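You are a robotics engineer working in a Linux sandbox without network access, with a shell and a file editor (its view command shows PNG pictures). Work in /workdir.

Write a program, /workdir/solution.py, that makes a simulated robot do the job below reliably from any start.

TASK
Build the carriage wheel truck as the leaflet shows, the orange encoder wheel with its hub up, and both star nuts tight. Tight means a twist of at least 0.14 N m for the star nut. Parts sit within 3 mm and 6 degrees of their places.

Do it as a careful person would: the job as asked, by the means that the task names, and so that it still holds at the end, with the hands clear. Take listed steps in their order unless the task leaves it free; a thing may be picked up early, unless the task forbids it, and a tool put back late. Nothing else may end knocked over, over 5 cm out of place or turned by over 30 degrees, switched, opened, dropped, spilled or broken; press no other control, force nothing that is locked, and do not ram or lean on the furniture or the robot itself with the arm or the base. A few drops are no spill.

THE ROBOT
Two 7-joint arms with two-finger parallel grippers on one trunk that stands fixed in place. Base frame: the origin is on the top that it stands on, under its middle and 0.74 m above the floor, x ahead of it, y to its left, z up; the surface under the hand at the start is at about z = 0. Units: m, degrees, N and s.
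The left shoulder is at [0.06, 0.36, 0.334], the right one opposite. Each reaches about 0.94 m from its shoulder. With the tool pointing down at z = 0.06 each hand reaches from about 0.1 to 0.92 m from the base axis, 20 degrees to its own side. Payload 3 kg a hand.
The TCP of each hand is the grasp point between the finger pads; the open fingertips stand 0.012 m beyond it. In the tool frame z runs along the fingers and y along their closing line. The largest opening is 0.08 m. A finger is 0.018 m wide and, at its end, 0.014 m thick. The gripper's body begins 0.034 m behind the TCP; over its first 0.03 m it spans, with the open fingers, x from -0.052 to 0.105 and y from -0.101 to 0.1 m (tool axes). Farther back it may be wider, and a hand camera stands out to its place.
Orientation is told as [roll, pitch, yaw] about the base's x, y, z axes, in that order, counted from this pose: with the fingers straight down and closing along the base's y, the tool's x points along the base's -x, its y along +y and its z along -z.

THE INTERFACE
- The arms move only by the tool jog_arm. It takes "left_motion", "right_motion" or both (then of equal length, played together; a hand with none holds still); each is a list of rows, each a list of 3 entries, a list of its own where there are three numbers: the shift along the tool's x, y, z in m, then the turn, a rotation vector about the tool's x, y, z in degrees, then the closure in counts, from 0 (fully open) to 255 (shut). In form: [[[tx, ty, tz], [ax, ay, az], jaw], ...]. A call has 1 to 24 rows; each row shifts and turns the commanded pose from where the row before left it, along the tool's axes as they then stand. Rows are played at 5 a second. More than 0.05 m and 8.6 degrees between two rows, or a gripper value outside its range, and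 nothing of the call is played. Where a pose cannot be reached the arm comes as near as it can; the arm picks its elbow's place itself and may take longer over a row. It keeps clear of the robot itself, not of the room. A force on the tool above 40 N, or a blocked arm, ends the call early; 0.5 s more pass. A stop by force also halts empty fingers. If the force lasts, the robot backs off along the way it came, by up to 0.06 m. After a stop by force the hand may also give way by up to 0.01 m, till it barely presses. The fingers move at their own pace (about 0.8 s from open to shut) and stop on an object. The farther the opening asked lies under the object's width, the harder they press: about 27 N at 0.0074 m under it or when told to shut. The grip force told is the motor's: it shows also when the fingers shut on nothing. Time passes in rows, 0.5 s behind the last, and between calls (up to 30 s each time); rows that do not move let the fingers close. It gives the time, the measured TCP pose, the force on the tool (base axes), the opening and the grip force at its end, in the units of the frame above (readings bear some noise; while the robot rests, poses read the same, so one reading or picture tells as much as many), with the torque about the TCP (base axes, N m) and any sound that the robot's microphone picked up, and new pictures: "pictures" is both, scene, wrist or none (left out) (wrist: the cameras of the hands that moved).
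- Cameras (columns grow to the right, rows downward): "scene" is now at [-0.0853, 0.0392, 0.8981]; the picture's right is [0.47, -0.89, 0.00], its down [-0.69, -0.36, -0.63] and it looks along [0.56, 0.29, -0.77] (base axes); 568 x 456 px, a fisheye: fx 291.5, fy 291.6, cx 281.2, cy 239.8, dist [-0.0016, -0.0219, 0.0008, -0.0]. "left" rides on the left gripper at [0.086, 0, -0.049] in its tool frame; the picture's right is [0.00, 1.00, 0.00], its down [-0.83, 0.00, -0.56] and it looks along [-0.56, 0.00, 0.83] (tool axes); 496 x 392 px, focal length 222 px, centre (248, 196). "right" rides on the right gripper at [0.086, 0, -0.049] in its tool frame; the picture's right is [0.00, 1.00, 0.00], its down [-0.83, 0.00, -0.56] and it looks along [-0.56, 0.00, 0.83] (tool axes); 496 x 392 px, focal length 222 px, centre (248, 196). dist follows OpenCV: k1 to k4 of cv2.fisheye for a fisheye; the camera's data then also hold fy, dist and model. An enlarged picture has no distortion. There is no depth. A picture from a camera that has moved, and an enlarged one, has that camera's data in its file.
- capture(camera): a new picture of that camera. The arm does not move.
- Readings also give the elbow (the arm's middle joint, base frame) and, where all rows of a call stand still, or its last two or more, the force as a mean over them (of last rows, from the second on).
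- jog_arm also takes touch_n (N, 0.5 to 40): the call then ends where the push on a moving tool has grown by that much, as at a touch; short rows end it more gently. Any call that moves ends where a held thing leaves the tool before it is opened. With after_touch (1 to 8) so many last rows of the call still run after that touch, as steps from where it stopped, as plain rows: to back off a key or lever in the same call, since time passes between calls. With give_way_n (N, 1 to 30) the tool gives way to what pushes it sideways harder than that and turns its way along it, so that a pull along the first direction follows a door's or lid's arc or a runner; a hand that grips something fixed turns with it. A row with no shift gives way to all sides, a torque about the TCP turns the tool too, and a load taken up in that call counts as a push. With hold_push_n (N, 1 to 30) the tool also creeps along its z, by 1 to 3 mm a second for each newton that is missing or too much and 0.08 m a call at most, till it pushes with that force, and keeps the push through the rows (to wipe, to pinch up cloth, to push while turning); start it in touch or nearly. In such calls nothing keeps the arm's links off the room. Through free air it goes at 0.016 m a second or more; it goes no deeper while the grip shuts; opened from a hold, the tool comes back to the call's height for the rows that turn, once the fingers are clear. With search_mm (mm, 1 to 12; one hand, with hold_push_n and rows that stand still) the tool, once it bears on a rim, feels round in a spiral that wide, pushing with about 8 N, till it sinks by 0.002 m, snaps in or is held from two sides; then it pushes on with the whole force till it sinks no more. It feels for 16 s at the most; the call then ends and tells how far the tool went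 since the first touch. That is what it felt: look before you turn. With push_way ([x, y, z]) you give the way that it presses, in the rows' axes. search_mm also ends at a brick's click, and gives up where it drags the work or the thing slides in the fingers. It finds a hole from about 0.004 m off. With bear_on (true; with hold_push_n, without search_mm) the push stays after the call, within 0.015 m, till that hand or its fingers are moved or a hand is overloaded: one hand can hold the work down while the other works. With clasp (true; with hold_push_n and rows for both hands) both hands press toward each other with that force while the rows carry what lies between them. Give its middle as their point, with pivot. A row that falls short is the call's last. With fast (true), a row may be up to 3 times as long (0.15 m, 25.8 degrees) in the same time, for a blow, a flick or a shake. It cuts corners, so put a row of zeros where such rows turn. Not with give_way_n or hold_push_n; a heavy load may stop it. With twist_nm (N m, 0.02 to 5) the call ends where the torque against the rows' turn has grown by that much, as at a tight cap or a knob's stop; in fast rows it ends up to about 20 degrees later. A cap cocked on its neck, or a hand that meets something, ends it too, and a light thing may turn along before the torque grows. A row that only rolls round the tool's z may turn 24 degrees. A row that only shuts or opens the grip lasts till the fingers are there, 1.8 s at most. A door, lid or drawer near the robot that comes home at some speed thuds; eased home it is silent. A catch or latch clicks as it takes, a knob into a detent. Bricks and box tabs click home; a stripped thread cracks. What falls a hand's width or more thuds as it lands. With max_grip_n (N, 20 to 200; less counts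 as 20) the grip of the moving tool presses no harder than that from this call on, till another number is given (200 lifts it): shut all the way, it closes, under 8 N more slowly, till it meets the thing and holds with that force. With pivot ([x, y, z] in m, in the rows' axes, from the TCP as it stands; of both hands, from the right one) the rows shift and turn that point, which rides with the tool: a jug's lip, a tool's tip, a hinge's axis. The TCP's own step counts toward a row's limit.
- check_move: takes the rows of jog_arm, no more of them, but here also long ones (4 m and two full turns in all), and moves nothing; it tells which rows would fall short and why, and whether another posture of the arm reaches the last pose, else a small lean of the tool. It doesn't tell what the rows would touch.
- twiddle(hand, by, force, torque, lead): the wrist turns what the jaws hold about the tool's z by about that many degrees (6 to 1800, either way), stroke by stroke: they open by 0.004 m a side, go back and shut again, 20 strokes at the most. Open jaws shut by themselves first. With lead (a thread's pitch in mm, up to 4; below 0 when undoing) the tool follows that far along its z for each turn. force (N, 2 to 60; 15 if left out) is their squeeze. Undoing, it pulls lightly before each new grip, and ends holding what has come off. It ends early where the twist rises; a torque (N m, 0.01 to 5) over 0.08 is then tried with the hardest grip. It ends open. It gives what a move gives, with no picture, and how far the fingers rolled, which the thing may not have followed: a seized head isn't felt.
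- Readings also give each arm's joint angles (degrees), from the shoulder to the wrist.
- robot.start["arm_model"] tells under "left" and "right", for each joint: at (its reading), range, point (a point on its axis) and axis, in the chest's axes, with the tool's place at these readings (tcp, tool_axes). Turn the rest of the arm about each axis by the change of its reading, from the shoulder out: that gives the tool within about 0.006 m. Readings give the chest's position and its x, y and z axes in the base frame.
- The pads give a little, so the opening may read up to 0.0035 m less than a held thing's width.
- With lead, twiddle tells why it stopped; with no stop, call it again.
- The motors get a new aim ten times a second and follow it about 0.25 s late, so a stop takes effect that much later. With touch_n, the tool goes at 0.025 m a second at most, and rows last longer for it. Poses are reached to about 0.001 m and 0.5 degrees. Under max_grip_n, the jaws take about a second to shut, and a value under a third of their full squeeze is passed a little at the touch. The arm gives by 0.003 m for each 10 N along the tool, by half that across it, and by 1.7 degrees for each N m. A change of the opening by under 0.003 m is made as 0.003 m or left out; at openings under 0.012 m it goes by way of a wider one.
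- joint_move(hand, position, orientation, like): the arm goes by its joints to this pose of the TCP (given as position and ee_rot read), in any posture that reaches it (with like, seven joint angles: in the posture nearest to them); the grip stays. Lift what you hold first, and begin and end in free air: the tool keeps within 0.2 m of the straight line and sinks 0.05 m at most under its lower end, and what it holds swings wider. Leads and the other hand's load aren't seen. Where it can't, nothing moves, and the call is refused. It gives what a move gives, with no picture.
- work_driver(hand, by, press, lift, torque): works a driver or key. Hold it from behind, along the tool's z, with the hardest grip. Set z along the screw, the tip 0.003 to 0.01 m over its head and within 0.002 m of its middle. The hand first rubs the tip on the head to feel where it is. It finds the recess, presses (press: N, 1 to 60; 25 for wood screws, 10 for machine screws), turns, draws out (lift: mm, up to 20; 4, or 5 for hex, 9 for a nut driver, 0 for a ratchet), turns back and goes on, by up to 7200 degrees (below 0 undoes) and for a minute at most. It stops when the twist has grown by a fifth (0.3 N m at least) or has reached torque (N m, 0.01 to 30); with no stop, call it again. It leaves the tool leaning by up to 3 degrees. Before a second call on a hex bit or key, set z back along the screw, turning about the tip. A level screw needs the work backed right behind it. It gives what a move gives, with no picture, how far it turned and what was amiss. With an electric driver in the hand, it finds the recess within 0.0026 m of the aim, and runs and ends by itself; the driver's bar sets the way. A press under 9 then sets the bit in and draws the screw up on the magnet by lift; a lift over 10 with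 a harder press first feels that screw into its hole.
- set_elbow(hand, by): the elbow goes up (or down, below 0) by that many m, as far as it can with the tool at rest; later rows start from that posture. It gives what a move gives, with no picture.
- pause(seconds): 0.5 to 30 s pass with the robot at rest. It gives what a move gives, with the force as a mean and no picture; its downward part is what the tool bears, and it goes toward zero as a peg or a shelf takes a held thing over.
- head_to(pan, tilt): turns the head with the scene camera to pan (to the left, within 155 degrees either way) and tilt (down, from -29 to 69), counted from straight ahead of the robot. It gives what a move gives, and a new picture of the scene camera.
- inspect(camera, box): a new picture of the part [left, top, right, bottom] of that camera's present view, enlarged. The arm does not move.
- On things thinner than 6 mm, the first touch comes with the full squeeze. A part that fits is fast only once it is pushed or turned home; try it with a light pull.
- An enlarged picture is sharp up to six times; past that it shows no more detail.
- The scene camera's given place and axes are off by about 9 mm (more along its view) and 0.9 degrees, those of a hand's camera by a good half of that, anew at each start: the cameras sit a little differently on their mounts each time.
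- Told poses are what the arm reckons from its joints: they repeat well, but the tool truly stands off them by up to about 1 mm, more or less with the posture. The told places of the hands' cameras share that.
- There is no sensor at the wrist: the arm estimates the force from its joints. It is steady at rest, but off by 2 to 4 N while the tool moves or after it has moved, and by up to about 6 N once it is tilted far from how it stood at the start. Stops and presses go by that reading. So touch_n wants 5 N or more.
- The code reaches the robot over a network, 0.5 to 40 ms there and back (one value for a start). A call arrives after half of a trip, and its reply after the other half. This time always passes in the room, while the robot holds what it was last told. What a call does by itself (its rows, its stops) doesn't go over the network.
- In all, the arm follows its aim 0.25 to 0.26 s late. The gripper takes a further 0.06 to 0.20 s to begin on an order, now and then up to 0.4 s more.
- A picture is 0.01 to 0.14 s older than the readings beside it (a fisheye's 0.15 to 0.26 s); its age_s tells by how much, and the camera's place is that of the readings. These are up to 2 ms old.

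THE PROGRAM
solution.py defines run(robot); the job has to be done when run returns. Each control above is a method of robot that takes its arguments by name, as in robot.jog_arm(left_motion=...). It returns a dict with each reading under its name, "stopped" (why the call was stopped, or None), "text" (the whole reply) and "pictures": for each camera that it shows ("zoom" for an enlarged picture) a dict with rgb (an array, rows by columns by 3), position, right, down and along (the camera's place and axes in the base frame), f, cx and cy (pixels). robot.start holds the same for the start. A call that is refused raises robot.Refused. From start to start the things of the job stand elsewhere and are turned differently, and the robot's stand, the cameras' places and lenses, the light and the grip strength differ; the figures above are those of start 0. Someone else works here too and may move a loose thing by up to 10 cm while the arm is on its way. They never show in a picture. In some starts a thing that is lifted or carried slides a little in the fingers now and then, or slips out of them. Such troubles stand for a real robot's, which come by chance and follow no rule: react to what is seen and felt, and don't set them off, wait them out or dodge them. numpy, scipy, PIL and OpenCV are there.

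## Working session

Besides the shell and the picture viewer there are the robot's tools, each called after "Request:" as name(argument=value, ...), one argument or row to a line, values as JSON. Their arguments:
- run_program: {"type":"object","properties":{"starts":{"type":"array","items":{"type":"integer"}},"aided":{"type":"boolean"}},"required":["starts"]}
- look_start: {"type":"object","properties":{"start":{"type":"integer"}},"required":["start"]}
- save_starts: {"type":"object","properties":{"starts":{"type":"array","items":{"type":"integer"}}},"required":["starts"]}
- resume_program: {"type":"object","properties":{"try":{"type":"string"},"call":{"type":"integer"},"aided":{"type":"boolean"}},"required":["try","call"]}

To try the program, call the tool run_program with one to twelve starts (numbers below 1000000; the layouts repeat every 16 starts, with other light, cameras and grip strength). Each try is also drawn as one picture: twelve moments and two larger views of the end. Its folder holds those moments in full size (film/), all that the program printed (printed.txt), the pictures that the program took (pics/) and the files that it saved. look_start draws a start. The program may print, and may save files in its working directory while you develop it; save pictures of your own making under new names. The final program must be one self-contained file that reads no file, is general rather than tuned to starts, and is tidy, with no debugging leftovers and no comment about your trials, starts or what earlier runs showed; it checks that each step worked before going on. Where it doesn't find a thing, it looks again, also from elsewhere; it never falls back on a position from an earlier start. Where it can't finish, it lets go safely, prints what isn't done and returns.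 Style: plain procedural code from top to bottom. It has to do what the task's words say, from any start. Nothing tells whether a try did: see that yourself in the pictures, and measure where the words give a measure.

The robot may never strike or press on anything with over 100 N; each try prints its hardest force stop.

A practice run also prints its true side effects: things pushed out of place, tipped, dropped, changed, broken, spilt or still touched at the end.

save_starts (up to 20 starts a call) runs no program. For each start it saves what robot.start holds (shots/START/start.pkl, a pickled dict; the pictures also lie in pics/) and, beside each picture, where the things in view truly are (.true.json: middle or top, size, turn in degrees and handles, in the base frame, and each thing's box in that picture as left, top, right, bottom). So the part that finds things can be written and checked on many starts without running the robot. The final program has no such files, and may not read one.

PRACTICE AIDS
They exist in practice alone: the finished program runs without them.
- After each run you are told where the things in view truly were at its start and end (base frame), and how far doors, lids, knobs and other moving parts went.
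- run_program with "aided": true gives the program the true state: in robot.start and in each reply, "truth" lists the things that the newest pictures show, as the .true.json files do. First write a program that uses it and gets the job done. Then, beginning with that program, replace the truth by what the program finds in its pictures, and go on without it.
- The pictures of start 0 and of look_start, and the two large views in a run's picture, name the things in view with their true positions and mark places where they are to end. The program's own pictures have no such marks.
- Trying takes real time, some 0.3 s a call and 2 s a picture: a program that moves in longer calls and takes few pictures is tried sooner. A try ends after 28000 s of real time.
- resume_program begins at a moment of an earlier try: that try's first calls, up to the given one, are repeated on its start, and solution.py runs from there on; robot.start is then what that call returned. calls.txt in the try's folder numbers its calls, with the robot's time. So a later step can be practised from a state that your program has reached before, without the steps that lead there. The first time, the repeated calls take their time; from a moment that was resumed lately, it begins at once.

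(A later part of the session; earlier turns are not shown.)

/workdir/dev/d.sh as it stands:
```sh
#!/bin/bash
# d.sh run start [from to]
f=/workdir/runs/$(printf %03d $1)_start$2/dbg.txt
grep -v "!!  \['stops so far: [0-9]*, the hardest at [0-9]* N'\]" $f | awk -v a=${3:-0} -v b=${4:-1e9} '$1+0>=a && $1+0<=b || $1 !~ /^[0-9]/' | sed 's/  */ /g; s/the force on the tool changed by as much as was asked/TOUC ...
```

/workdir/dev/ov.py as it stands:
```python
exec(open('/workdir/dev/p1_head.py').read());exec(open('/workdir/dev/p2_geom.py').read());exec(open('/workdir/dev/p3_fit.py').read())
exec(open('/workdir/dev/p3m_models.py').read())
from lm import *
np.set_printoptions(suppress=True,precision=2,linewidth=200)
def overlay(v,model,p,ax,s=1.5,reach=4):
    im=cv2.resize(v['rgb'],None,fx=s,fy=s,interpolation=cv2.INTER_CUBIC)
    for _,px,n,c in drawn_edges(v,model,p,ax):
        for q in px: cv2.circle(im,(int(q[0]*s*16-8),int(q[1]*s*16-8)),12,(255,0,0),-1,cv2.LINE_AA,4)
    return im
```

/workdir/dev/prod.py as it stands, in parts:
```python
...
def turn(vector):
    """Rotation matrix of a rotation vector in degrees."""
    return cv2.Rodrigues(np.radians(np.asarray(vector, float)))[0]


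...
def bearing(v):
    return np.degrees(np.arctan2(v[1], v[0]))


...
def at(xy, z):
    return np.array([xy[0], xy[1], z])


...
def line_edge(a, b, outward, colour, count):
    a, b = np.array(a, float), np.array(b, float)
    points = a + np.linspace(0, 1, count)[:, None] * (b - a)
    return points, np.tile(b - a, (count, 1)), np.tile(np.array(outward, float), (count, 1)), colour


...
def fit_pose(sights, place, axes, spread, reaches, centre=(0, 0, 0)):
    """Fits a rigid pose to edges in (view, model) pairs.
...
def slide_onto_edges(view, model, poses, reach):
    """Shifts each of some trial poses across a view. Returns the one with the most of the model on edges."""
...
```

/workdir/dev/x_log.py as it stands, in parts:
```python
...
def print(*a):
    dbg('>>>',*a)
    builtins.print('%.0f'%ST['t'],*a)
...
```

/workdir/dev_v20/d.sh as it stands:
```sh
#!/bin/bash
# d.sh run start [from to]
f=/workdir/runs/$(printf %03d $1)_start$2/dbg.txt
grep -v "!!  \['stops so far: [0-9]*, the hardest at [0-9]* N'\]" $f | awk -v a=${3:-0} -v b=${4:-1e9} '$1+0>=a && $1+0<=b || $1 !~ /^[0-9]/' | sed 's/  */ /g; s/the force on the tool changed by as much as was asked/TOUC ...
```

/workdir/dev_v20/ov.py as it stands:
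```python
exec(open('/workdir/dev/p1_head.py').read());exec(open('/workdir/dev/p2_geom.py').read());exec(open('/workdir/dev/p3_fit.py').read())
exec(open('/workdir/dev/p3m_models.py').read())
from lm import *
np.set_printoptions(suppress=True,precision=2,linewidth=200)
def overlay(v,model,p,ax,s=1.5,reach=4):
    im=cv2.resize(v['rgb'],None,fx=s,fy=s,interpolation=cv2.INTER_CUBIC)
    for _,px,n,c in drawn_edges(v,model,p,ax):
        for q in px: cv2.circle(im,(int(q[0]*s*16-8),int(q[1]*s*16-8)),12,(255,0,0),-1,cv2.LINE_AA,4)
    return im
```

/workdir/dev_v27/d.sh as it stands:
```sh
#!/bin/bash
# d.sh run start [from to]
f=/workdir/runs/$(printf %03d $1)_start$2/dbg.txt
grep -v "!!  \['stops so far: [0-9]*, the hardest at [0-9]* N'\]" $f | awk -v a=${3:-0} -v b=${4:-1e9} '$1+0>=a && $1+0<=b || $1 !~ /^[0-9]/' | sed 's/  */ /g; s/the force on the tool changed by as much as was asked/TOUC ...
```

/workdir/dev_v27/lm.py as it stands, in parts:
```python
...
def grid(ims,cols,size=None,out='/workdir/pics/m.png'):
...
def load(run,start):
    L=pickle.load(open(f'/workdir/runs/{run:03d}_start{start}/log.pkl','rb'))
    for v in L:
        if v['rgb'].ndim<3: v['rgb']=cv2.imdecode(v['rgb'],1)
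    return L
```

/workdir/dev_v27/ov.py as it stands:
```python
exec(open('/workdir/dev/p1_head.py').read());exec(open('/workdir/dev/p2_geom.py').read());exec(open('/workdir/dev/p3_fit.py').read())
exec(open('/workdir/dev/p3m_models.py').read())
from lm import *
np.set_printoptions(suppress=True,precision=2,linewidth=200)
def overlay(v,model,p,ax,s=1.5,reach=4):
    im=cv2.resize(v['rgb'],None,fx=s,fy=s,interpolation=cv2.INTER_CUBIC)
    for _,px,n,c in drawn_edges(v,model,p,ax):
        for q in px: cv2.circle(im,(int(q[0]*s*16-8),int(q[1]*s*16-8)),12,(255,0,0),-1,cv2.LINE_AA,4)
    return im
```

```bash
cd /workdir/dev; W=170 ./d.sh 29 42 400 480 | grep -v "look_about" | head -40; echo; W=170 ./d.sh 29 39 505 533 | head -30; echo; W=170 ./d.sh 29 37 720 900 | grep -v "look_about\|aim\|goto" | head -90
```

```text
 400.5 #444 goto right [407.2 49.5 120.0 y79.7 l0.0] of 21 checks 84 elbows [[3, 32, 66], [28, -33, 57]]
 402.2 #445 !! ['heard: thud'] [('[406.4 49.3 120.3 y79.7 l0.3]', 0.0218, [0.7, 1.1, 0.0])]
 403.3 #448 >>> DROP spacer at plate(-70,39) -> None
 403.3 #448 truth None
 403.3 #448 >>> Trouble: the spacer has slipped out of the fingers.
 403.3 #448 recover
 405.5 #450 fill ('spacer', -1)
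 405.5 #450 find_lost ('spacer', -1)
 405.5 #450 look_down right
 406.7 #452 goto right [406.3 49.3 220.0 y79.8 l15.0] of 84 checks 85 elbows [[3, 32, 66], [25, -31, 60]]
 407.7 #455 stock 87 enc(106,78)1.7 whe(347,84)2.2 nut(532,-120)2.5 spa(306,46)3.2 spa(404,58)3.1
 407.7 #455 pick ('spacer', -1)
 407.7 #455 study ('spacer', '')
 410.5 #457 goto right [306.3 46.3 220.0 y58.8 l15.0] of 84 checks 86 elbows [[3, 32, 66], [19, -31, 63]]
 411.5 #459 studied spacer [305.45 46.39 -0.09] up [0. 0. 1.] False v88 0.99 1.00 1.00 1.00 0.71
 411.5 #459 study ('spacer', '')
 413.9 #461 goto right [403.8 58.2 220.0 y50.6 l15.0] of 84 checks 87 elbows [[3, 32, 66], [25, -30, 60]]
 414.9 #463 studied spacer [403.83 59.08 9.43] up [-0.07 0.05 1. ] True v89 0.86 0.97 0.97 0.97 0.68
 428.7 #470 goto left [329.5 22.6 135.0 y-96.7 l30.0] of 46 checks 89 elbows [[23, 29, 60], [4, -32, 66]]
 429.7 #472 plate left [341.5 97.6 0.94] 173.52 v90 sh 0.68 0.66
 431.4 #474 goto left [305.4 46.4 13.9 y-97.0 l-0.0] of 2 checks 90 elbows [[17, 34, 64], [4, -32, 66]]
 432.4 #476 stock 91 spa(401,60)3.3 spa(305,50)3.1
 432.4 #477 part True spacer [304.69 47.64 -0.07] 2.9 v92 sh 0.91
 435.4 #481 part True spacer [304.77 46.99 -0.04] 2.9 v93 sh 0.56
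 437.2 #483 aim [-0.37 0.01 -0.56]
 441.8 #487 held True [-0.25 0.03 14.09] lean -0.3 skew -0.00 w 0.0159 v94 sh 0.48
 444.6 #490 put_on left ('spacer', -1)
 444.6 #490 thread_on left ('spacer', -1)
 446.0 #492 goto left [420.8 88.9 60.0 y-66.9 l-0.3] of 21 checks 92 elbows [[20, 34, 63], [4, -32, 66]]
 447.0 #494 held True [ 0.09 0.04 13.9 ] lean -0.3 skew -0.00 w 0.0159 v95 sh 1.00
 448.8 #497 held True [ 0.17 0.04 13.85] lean -0.4 skew -0.00 w 0.0159 v96 sh 1.00
 448.8 #498 stays True [ 0.11 -0.34 0.21] v97 sh 0.43
 462.6 #514 aim [-0.52 0.49 -0.59]
 464.5 #516 lowered [420.7 88.3 83.2 y-66.8 l0.0] to 83.2
 465.5 #518 held True [ 0.25 0.04 13.8 ] lean -0.5 skew 0.00 w 0.0159 v98 sh 1.00
 467.2 #519 lowered [420.8 88.7 59.6 y-66.7 l0.0] to 60.0
 467.2 #519 let_go left
 471.0 #524 goto left [329.4 23.3 135.0 y-96.5 l30.0] of 46 checks 94 elbows [[22, 28, 61], [4, -32, 66]]
 472.0 #526 plate left [341.48 97.7 0.91] 173.54 v99 sh 0.72 0.72
 472.0 #527 seat spacer -0.43 v100 sh 0.86

 505.1 #550 put_on right ('encoder', 0)
 505.1 #550 thread_on right ('encoder', 0)
 507.1 #552 goto right [264.7 57.0 55.9 y183.6 l54.3] of 3 checks 60 elbows [[-11, 59, 49], [21, -24, 60]]
 508.1 #554 held True [-20.01 0.01 17.01] lean 54.2 skew 0.05 w 0.014 v114 sh 0.89
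 509.9 #557 held True [-20.03 0.04 17.04] lean 54.2 skew 0.10 w 0.014 v115 sh 0.90
 509.9 #558 stays True [-0.15 -0.12 -0.04] v116 sh 0.68
 515.0 #564 aim [-0.12 0.2 -0.14]
 516.2 #565 lowered [265.1 57.2 79.8 y183.7 l54.5] to 79.7
 517.2 #567 held True [-19.99 0.06 16.99] lean 54.3 skew 0.12 w 0.014 v117 sh 0.97
 518.9 #568 lowered [264.8 57.0 56.3 y183.7 l54.5] to 55.9
 518.9 #568 let_go right
 527.0 #574 goto right [317.4 58.4 135.0 y1.9 l0.0] of 60 checks 62 elbows [[-11, 59, 49], [21, -29, 62]]
 528.0 #576 plate right [267.01 57.32 0.57] 91.83 v118 sh 0.76 0.76
 528.0 #577 seat encoder 0.37 v119 sh 0.84
 528.0 #577 fill ('bar', 0)
 528.0 #577 pick ('bar', 0)
 528.0 #577 look_about
 528.0 #577 slide_bar ('bar', '') ('bar', 0)
 528.0 #577 >>> Trouble: the bar cannot be slid clear.
 528.0 #577 recover
 531.8 #578 fill ('bar', 0)
 531.8 #578 pick ('bar', 0)
 531.8 #578 look_about
 531.8 #578 slide_bar ('bar', '') ('bar', 0)
 531.8 #578 >>> Trouble: the bar cannot be slid clear.
 531.8 #578 recover

 723.1 #816 !! ['heard: thud'] [('[283.8 -103.9 120.8 y78.3 l-0.1]', 0.0358, [-0.2, 0.0, 0.2])]
 724.2 #819 >>> DROP nut at plate(-56,-43) -> ([-79, 1, 78], 'tilt', 0)
 724.2 #819 truth [0.24, -0.129, 0.078]
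 724.2 #819 >>> Trouble: the nut has slipped out of the fingers.
 724.2 #819 recover
 726.5 #821 fill ('nut', 1)
 726.5 #821 find_lost ('nut', 1)
 726.5 #821 look_down right
 728.9 #826 stock 158 whe(257,-71)1.6 whe(242,-54)1.1 nut(340,-26)3.1 nut(262,11)1.0
 728.9 #826 pick ('nut', 1)
 728.9 #826 study ('nut', '')
 732.4 #830 studied nut [342.89 -22.8 0.03] up [0. 0. 1.] False v159 0.69 0.69 0.71 0.62 0.61
 742.3 #835 plate right [240.1 -49.64 0.36] 90.59 v160 sh 0.76 0.76
 748.5 #839 stock 161 nut(348,-24)2.6
 748.5 #840 part True nut [345.03 -22.93 -0.1 ] 22.4 v162 sh 0.53
 751.7 #844 part False nut [345.03 -22.93 -0.1 ] 22.4 v163 sh 0.41
 751.7 #844 >>> Trouble: the nut is no longer there.
 751.7 #844 recover
 753.7 #847 fill ('nut', 1)
 753.7 #847 pick ('nut', 1)
 772.1 #856 plate left [239.97 -49.6 1.34] 90.64 v164 sh 0.54 0.54
 774.9 #860 stock 165 nut(348,-20)2.7 nut(267,-107)1.2
 774.9 #861 part True nut [344.74 -21.96 -0.45] 21.6 v166 sh 0.56
 778.1 #865 part True nut [345.53 -22. -1.17] 21.2 v167 sh 0.50
 784.4 #871 held False [-0.2 0. 16.67] lean 0.4 skew 179.62 w 0.031 v168 sh 0.38 0.35
 789.4 #874 put_on left ('nut', 1)
 789.4 #874 thread_on left ('nut', 1)
 792.7 #878 held True [-1.17 -0.12 18. ] lean 0.4 skew 178.76 w 0.031 v169 sh 0.40 0.47
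 797.7 #881 held True [-1.24 -0.02 18.04] lean 0.4 skew 178.57 w 0.031 v170 sh 0.43
 797.7 #882 stays True [-1.44 -0.49 0.38] v171 sh 0.52
 804.1 #889 lowered [239.0 31.7 88.5 y-91.4 l0.4] to 88.8
 805.1 #891 held False [-1.24 -0.02 18.04] lean 0.4 skew 178.57 w 0.031 v172 sh 0.39
 807.4 #894 held False [-1.24 -0.02 18.04] lean 0.4 skew 178.57 w 0.031 v173 sh 0.36
 807.4 #894 >>> Trouble: the nut has slid too far in the fingers.
 807.4 #894 recover
 809.2 #897 put_down left
 814.0 #901 !! ['row 7 (left hand): TOUCH'] [('[360.6 120.2 15.2 y-83.7 l0.4]', 0.031, [1.1, -1.8, 2.5])]
 814.0 #901 let_go left
 816.4 #904 fill ('nut', 1)
 816.4 #904 pick ('nut', 1)
 816.4 #904 study ('nut', '')
 818.6 #908 studied nut [361.02 119.51 0.03] up [ 0. -0. 1.] False v174 0.69 0.71 0.72 0.69 0.69
 827.2 #913 plate left [240.13 -49.93 1.32] 90.60 v175 sh 0.51 0.51
 831.5 #917 stock 176 nut(360,124)2.9 nut(262,53)1.4
 831.5 #918 part True nut [360.43 120.71 -0.41] 44.7 v177 sh 0.53
 834.8 #922 part False nut [360.43 120.71 -0.41] 44.7 v178 sh 0.38
 834.8 #922 >>> Trouble: the nut is no longer there.
 834.8 #922 recover
 836.8 #925 fill ('nut', 1)
 836.8 #925 pick ('nut', 1)
 842.1 #930 plate left [239.98 -49.96 1.17] 90.60 v179 sh 0.45 0.47
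 847.1 #934 stock 180 nut(358,124)3.5
 847.1 #935 part True nut [359.28 120.37 -0.4 ] 44.6 v181 sh 0.61
 850.2 #939 part True nut [358.87 120.98 -0.68] 44.1 v182 sh 0.47
 858.5 #947 held False [ 0.68 -0. 15.88] lean -0.0 skew 97.36 w 0.031 v183 sh 0.22 0.40
 865.4 #950 put_on left ('nut', 1)
 865.4 #950 thread_on left ('nut', 1)
 868.0 #954 held True [-0.9 -0. 17.77] lean -0.7 skew 97.53 w 0.031 v184 sh 0.38 0.42
 874.6 #957 held True [-0.85 -0.01 17.76] lean -0.7 skew 97.69 w 0.031 v185 sh 0.41
 874.6 #958 stays True [ 0.44 -0.37 -0.29] v186 sh 0.57
 884.6 #969 !! ['row 3 (left hand): TOUCH'] [('[238.6 31.1 91.2 y-61.6 l-0.9]', 0.031, [-1.2, -1.3, 0.5])]
 885.7 #970 !! ['row 1 (left hand): TOUCH'] [('[238.5 31.2 91.0 y-61.6 l-0.8]', 0.031, [0.3, -2.4, 0.3])]
 885.7 #970 lowered [238.5 31.2 91.0 y-61.6 l-0.8] to 88.1
 886.7 #972 held True [-6.51 0.29 14.43] lean -20.3 skew 99.24 w 0.031 v187 sh 0.31 0.44
 894.2 #975 held False [-6.51 0.29 14.43] lean -20.3 skew 99.24 w 0.031 v188 sh 0.38
 894.2 #975 >>> Trouble: the nut has slid too far in the fingers.
 894.2 #975 recover
 896.0 #978 put_down left
```

```bash
cd /workdir/dev; cat > t_v.py <<'EOF'
exec(open('ov.py').read())
import sys
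ims=[];C={}
for a in sys.argv[1:]:
    r,s,i=map(int,a.split(':'))
    if (r,s) not in C: C[r,s]=load(r,s)
    ims.append(C[r,s][i]['rgb'])
grid(ims,4,400)
EOF
W=170 ./d.sh 29 42 472 500 | grep -v "look_about" | head -20; W=170 ./d.sh 29 40 90 130 | grep -v "look_about" | head -24;  W=170 ./d.sh 29 36 308 375 | grep -E "stock|stud|part"; W=170 ./d.sh 29 40 430 500 | grep -E "stock|stud|part"; grep -h stock ../runs/029_start39/dbg.txt | cut -c1-200 | tail -8; python3 t_v.py 29:42:87 29:42:89 29:37:159 29:37:163 29:37:169 29:37:178 29:39:118 29:40:15
```

```text
 472.0 #526 plate left [341.48 97.7 0.91] 173.54 v99 sh 0.72 0.72
 472.0 #527 seat spacer -0.43 v100 sh 0.86
 472.0 #527 fill ('spacer', 1)
 472.0 #527 pick ('spacer', 1)
 472.0 #527 study ('spacer', '')
 473.8 #529 goto left [401.5 60.0 220.0 y-71.3 l15.0] of 84 checks 95 elbows [[12, 31, 65], [4, -32, 66]]
 474.8 #531 studied spacer [401.75 59.49 13.84] up [ 0. -0. 1.] False v101 0.81 0.88 0.87 0.74 0.72
 474.8 #531 >>> Trouble: no spacer was found in reach.
 474.8 #531 recover
 476.8 #532 fill ('spacer', 1)
 476.8 #532 pick ('spacer', 1)
 476.8 #532 survey
 482.9 #542 stock 101 enc(105,77)1.7 nut(532,-121)2.8 nut(341,341)2.7 spa(401,60)3.5 bar(424,-79)2.1
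 482.9 #542 study ('spacer', '')
 492.1 #545 goto left [400.7 60.1 220.0 y-101.4 l15.0] of 84 checks 97 elbows [[10, 30, 65], [4, -32, 66]]
 493.1 #547 studied spacer [401.9 56.57 5.31] up [-0.12 0.05 0.99] True v102 0.67 0.78 0.77 0.68 0.32
 493.1 #547 >>> Trouble: no spacer was found in reach.
 493.1 #547 recover
 494.8 #548 fill ('spacer', 1)
 494.8 #548 pick ('spacer', 1)
 90.8 #100 !! ['heard: thud'] [('[254.9 36.3 120.0 y-89.1 l0.1]', 0.0218, [-0.7, -0.3, 0.4])]
 92.0 #103 >>> DROP spacer at plate(-63,45) -> ([-14, 48, 8], 'tilt', 90)
 92.0 #103 truth [0.251, 0.086, 0.008]
 92.0 #103 >>> Trouble: the spacer has slipped out of the fingers.
 92.0 #103 recover
 93.9 #105 fill ('spacer', 1)
 93.9 #105 find_lost ('spacer', 1)
 93.9 #105 look_down left
 95.3 #107 goto left [254.9 36.3 220.0 y-88.9 l15.0] of 84 checks 11 elbows [[0, 31, 65], [-3, -38, 65]]
 96.3 #110 stock 20 enc(423,-9)1.7 whe(415,190)3.8 nut(233,-70)2.5 nut(-11,-65)2.4 nut(195,117)2.1 spa(251,87)2.4 bar(85,127)2.7
 96.3 #110 pick ('spacer', 1)
 96.3 #110 study ('spacer', '')
 100.1 #112 goto left [328.6 319.2 220.0 y-38.6 l15.0] of 71 checks 12 elbows [[-6, 31, 63], [-3, -38, 65]]
 101.1 #114 studied spacer [331.27 319.34 -0.11] up [ 0. -0. 1.] False v21 0.92 0.95 0.99 0.86 0.53
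 101.1 #114 study ('spacer', '')
 103.5 #116 goto left [228.6 357.2 300.0 y-30.9 l15.0] of 50 checks 13 elbows [[-21, 30, 51], [-3, -38, 65]]
 104.5 #118 studied spacer [233.79 357.87 -10.4 ] up [ 0.02 -0.05 1. ] True v22 0.72 1.00 1.00 0.96 0.63
 104.5 #118 study ('spacer', '')
 107.3 #120 goto left [250.9 87.3 220.0 y-85.0 l15.0] of 81 checks 14 elbows [[-6, 32, 64], [-3, -38, 65]]
 108.3 #122 studied spacer [250.9 87.3 0. ] up [0. 0. 1.] False v23 0.27 0.31 0.19 0.28 0.32
 113.1 #125 goto left [350.1 99.6 135.0 y0.2 l0.0] of 54 checks 15 elbows [[8, 29, 65], [-3, -38, 65]]
 114.1 #127 plate left [298.66 99.82 0.57] 90.18 v24 sh 0.76 0.76
 116.1 #129 goto left [331.3 319.3 13.9 y-38.5 l0.0] of 58 checks 16 elbows [[0, 20, 61], [-3, -38, 65]]
 117.1 #131 stock 25 spa(330,320)2.8 spa(234,356)1.8
 314.4 #359 stock 69 nut(145,-36)2.8 nut(92,139)2.7 nut(129,-55)1.2 spa(248,297)3.1 spa(440,1)2.7
 314.4 #359 study ('spacer', '')
 318.2 #363 studied spacer [247.93 298.7 -0.16] up [ 0. -0. 1.] False v70 0.86 0.92 0.92 0.92 0.55
 318.2 #363 study ('spacer', '')
 322.4 #367 studied spacer [440.1 1. 0. ] up [0. 0. 1.] False v71 0.27 0.27 0.47 0.44 0.16
 342.5 #381 stock 73 spa(249,297)3.6
 342.5 #382 part True spacer [246.37 297.63 -0.16] 4.4 v74 sh 0.90
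 345.7 #386 part True spacer [246.21 297.61 0.25] 4.4 v75 sh 1.00
 437.3 #467 stock 85 enc(422,-11)1.8 nut(233,-69)2.3 nut(194,117)1.9 spa(173,297)3.7 spa(252,87)2.5 bar(88,129)4.2
 437.3 #467 study ('spacer', '')
 452.5 #479 studied spacer [170.82 300.51 -9.49] up [ 0.07 -0.04 1. ] True v86 0.65 1.00 1.00 1.00 0.95
 452.5 #479 study ('spacer', '')
 456.4 #483 studied spacer [252.3 86.7 0. ] up [0. 0. 1.] False v87 0.21 0.23 0.24 0.15 0.12
 498.8 #548 stock 89 enc(424,-10)1.8 nut(227,-77)2.5 nut(186,115)2.2 spa(248,85)3.2 spa(166,297)3.2 bar(83,124)2.6
 498.8 #548 study ('spacer', '')
 268.6 #296     stock 62 whe(165,-38)3.4 spa(39,-85)4.1
 291.9 #325       stock 67 whe(354,79)3.4 whe(271,123)1.5 nut(408,186)2.5 spa(91,118)3.2 bar(374,37)4.3
 311.7 #342     stock 70 whe(359,71)4.0 nut(404,187)2.7 bar(372,37)3.2
 361.7 #395     stock 81 nut(2,17)1.3 spa(88,118)3.3
 408.3 #445     stock 92 nut(33,4)1.2 spa(29,-85)2.5
 449.4 #494     stock 102 enc(303,-339)1.8
 468.3 #519       stock 107 enc(318,2)1.7 nut(404,184)2.3 bar(372,37)3.9
 492.1 #536     stock 110 enc(310,4)1.8 nut(321,-50)1.2 nut(380,-15)1.2 nut(374,-43)1.0 bar(373,37)5.0
```

View /workdir/pics/m.png

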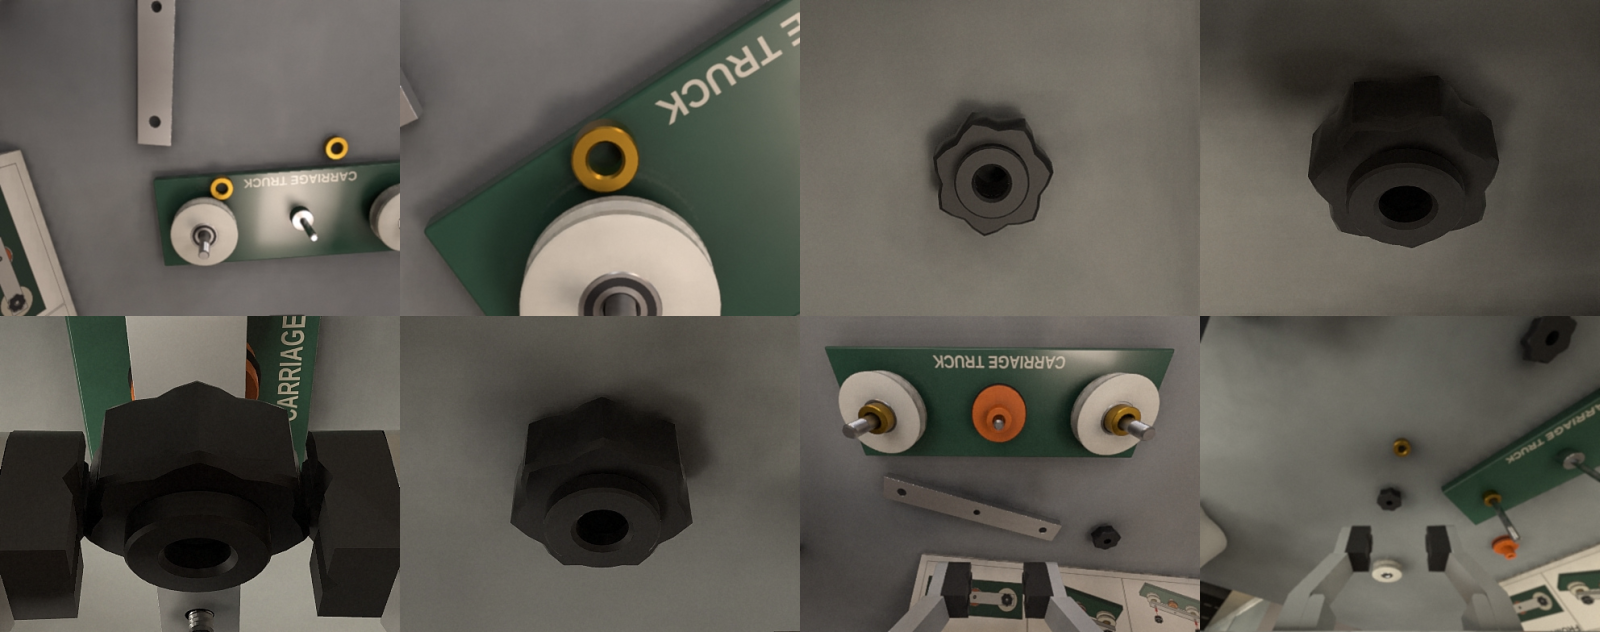

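```bash
cd /workdir/dev; python3 t_v.py 29:36:71 29:36:78 29:36:80 29:36:82 29:40:23 29:40:87 29:40:90 29:40:93; python3 - <<'EOF'
import json,numpy as np
L=json.load(open('layouts.json'))
print(type(L), list(L)[:3] if isinstance(L,dict) else L[0][:2])
for k,v in (L.items() if isinstance(L,dict) else enumerate(L)):
    try:
        d=sorted((round(float(np.hypot(*t['centre'][:2])),3),t['name'][:6]) for t in v)
        print(k,d[:2],end='; ')
    except Exception as e: print(k,str(v)[:300]);break
EOF
```

```text
<class 'dict'> ['0', '1', '2']
0 [(0.139, 'star n'), (0.161, 'brass ')]; 1 [(0.181, 'groove'), (0.279, 'truck ')]; 2 [(0.121, 'groove'), (0.182, 'brass ')]; 3 [(0.222, 'truck '), (0.236, 'encode')]; 4 [(0.145, 'star n'), (0.163, 'star n')]; 5 [(0.244, 'truck '), (0.345, 'brass ')]; 6 [(0.226, 'groove'), (0.284, 'star n')]; 7 [(0.091, 'brass '), (0.147, 'brass ')]; 8 [(0.156, 'keeper'), (0.189, 'brass ')]; 9 [(0.206, 'brass '), (0.298, 'truck ')]; 10 [(0.131, 'encode'), (0.187, 'brass ')]; 11 [(0.138, 'brass '), (0.18, 'encode')]; 12 [(0.172, 'brass '), (0.237, 'star n')]; 13 [(0.155, 'groove'), (0.271, 'truck ')]; 14 [(0.192, 'groove'), (0.201, 'truck ')]; 15 [(0.149, 'groove'), (0.156, 'star n')]; 
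```

View /workdir/pics/m.png

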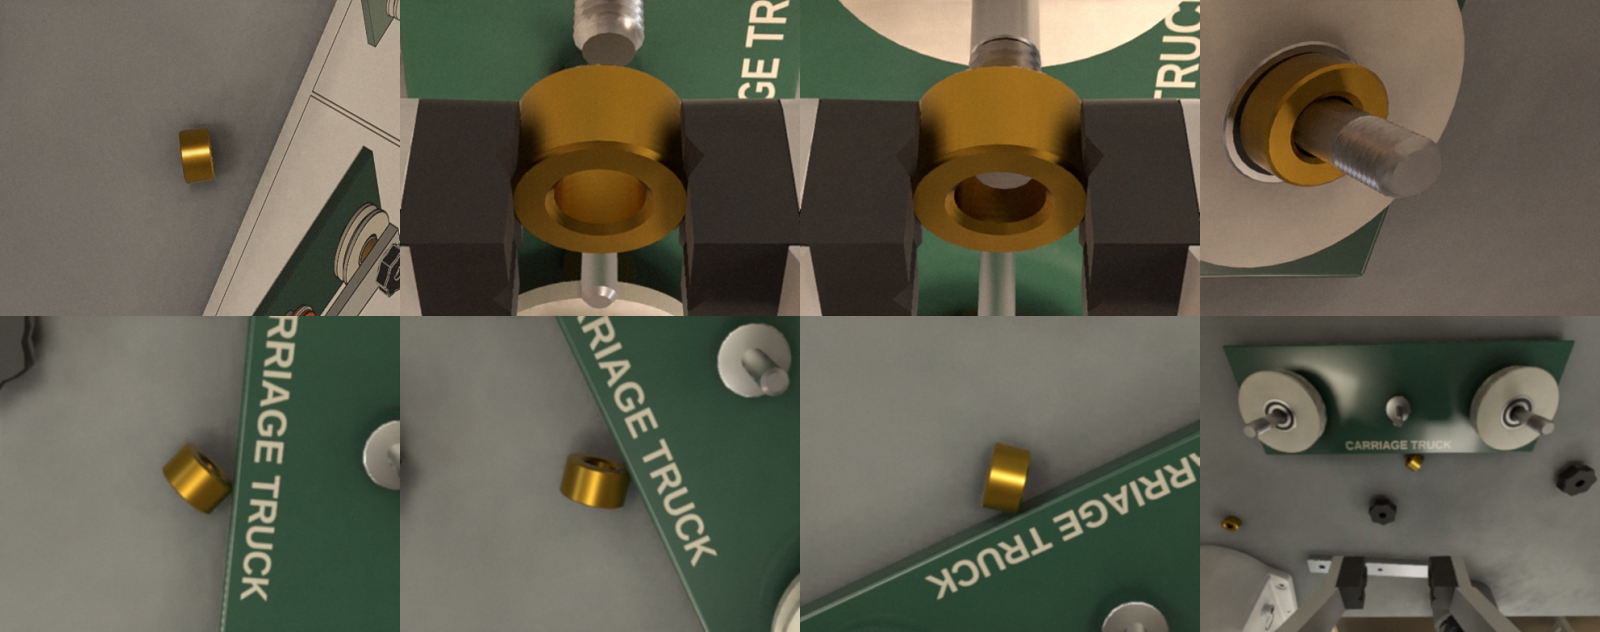

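```bash
cd /workdir/dev; cat > t_rim.py <<'EOF'
import os;os.environ['OMP_NUM_THREADS']='1'
exec(open('ov.py').read())
def rolling_model(eye):
    ends = [line_edge((x, -0.007, 0.013), (x, 0.007, 0.013), (x, 0, 0), "warm", 14) for x in (-0.005, 0.005)]
    return ends + [line_edge((-0.004, y, 0.009), (0.004, y, 0.009), (0, y, 0), "warm", 10) for y in (-0.009, 0.009)]
ims=[]
for r,s,i,p in [(29,36,71,(440,1)),(29,40,23,(251,87)),(29,40,87,(252,87)),(29,40,90,(248,85)),(29,42,88,(306,46)),(29,42,89,(404,58)),(29,40,21,(328.6,319)),(29,40,22,(228.6,357))]:
    v=load(r,s)[i];pl=at(np.array(p)/1e3,0)
    st=slide_onto_edges(v,rolling_model,[(pl,turn([0,0,y])) for y in range(0,180,10)],50)
    pl,ax,sh=fit_pose([(v,rolling_model)],*st,[0.003,0.003,0.0004,1e-4,1e-4,4],(12,6,3,3))
    print(s,i,pl*1e3,'%.0f'%bearing(ax[:,0]),'%.2f'%sh)
    ims.append(overlay(v,rolling_model,pl,ax))
grid(ims,4,400)
EOF
python3 t_rim.py
```

```text
36 71 [438.71   1.75  -0.38] 25 1.00
40 23 [250.18  86.23   0.12] 50 0.58
40 87 [250.73  85.87   0.56] 52 0.58
40 90 [249.27  86.54   0.07] 51 0.90
42 88 [303.57  48.58   0.17] 137 0.23
42 89 [406.41  63.14   1.43] 50 0.33
40 21 [331.16 316.83   1.01] 91 0.33
40 22 [232.23 355.67   1.14] 91 0.27
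```

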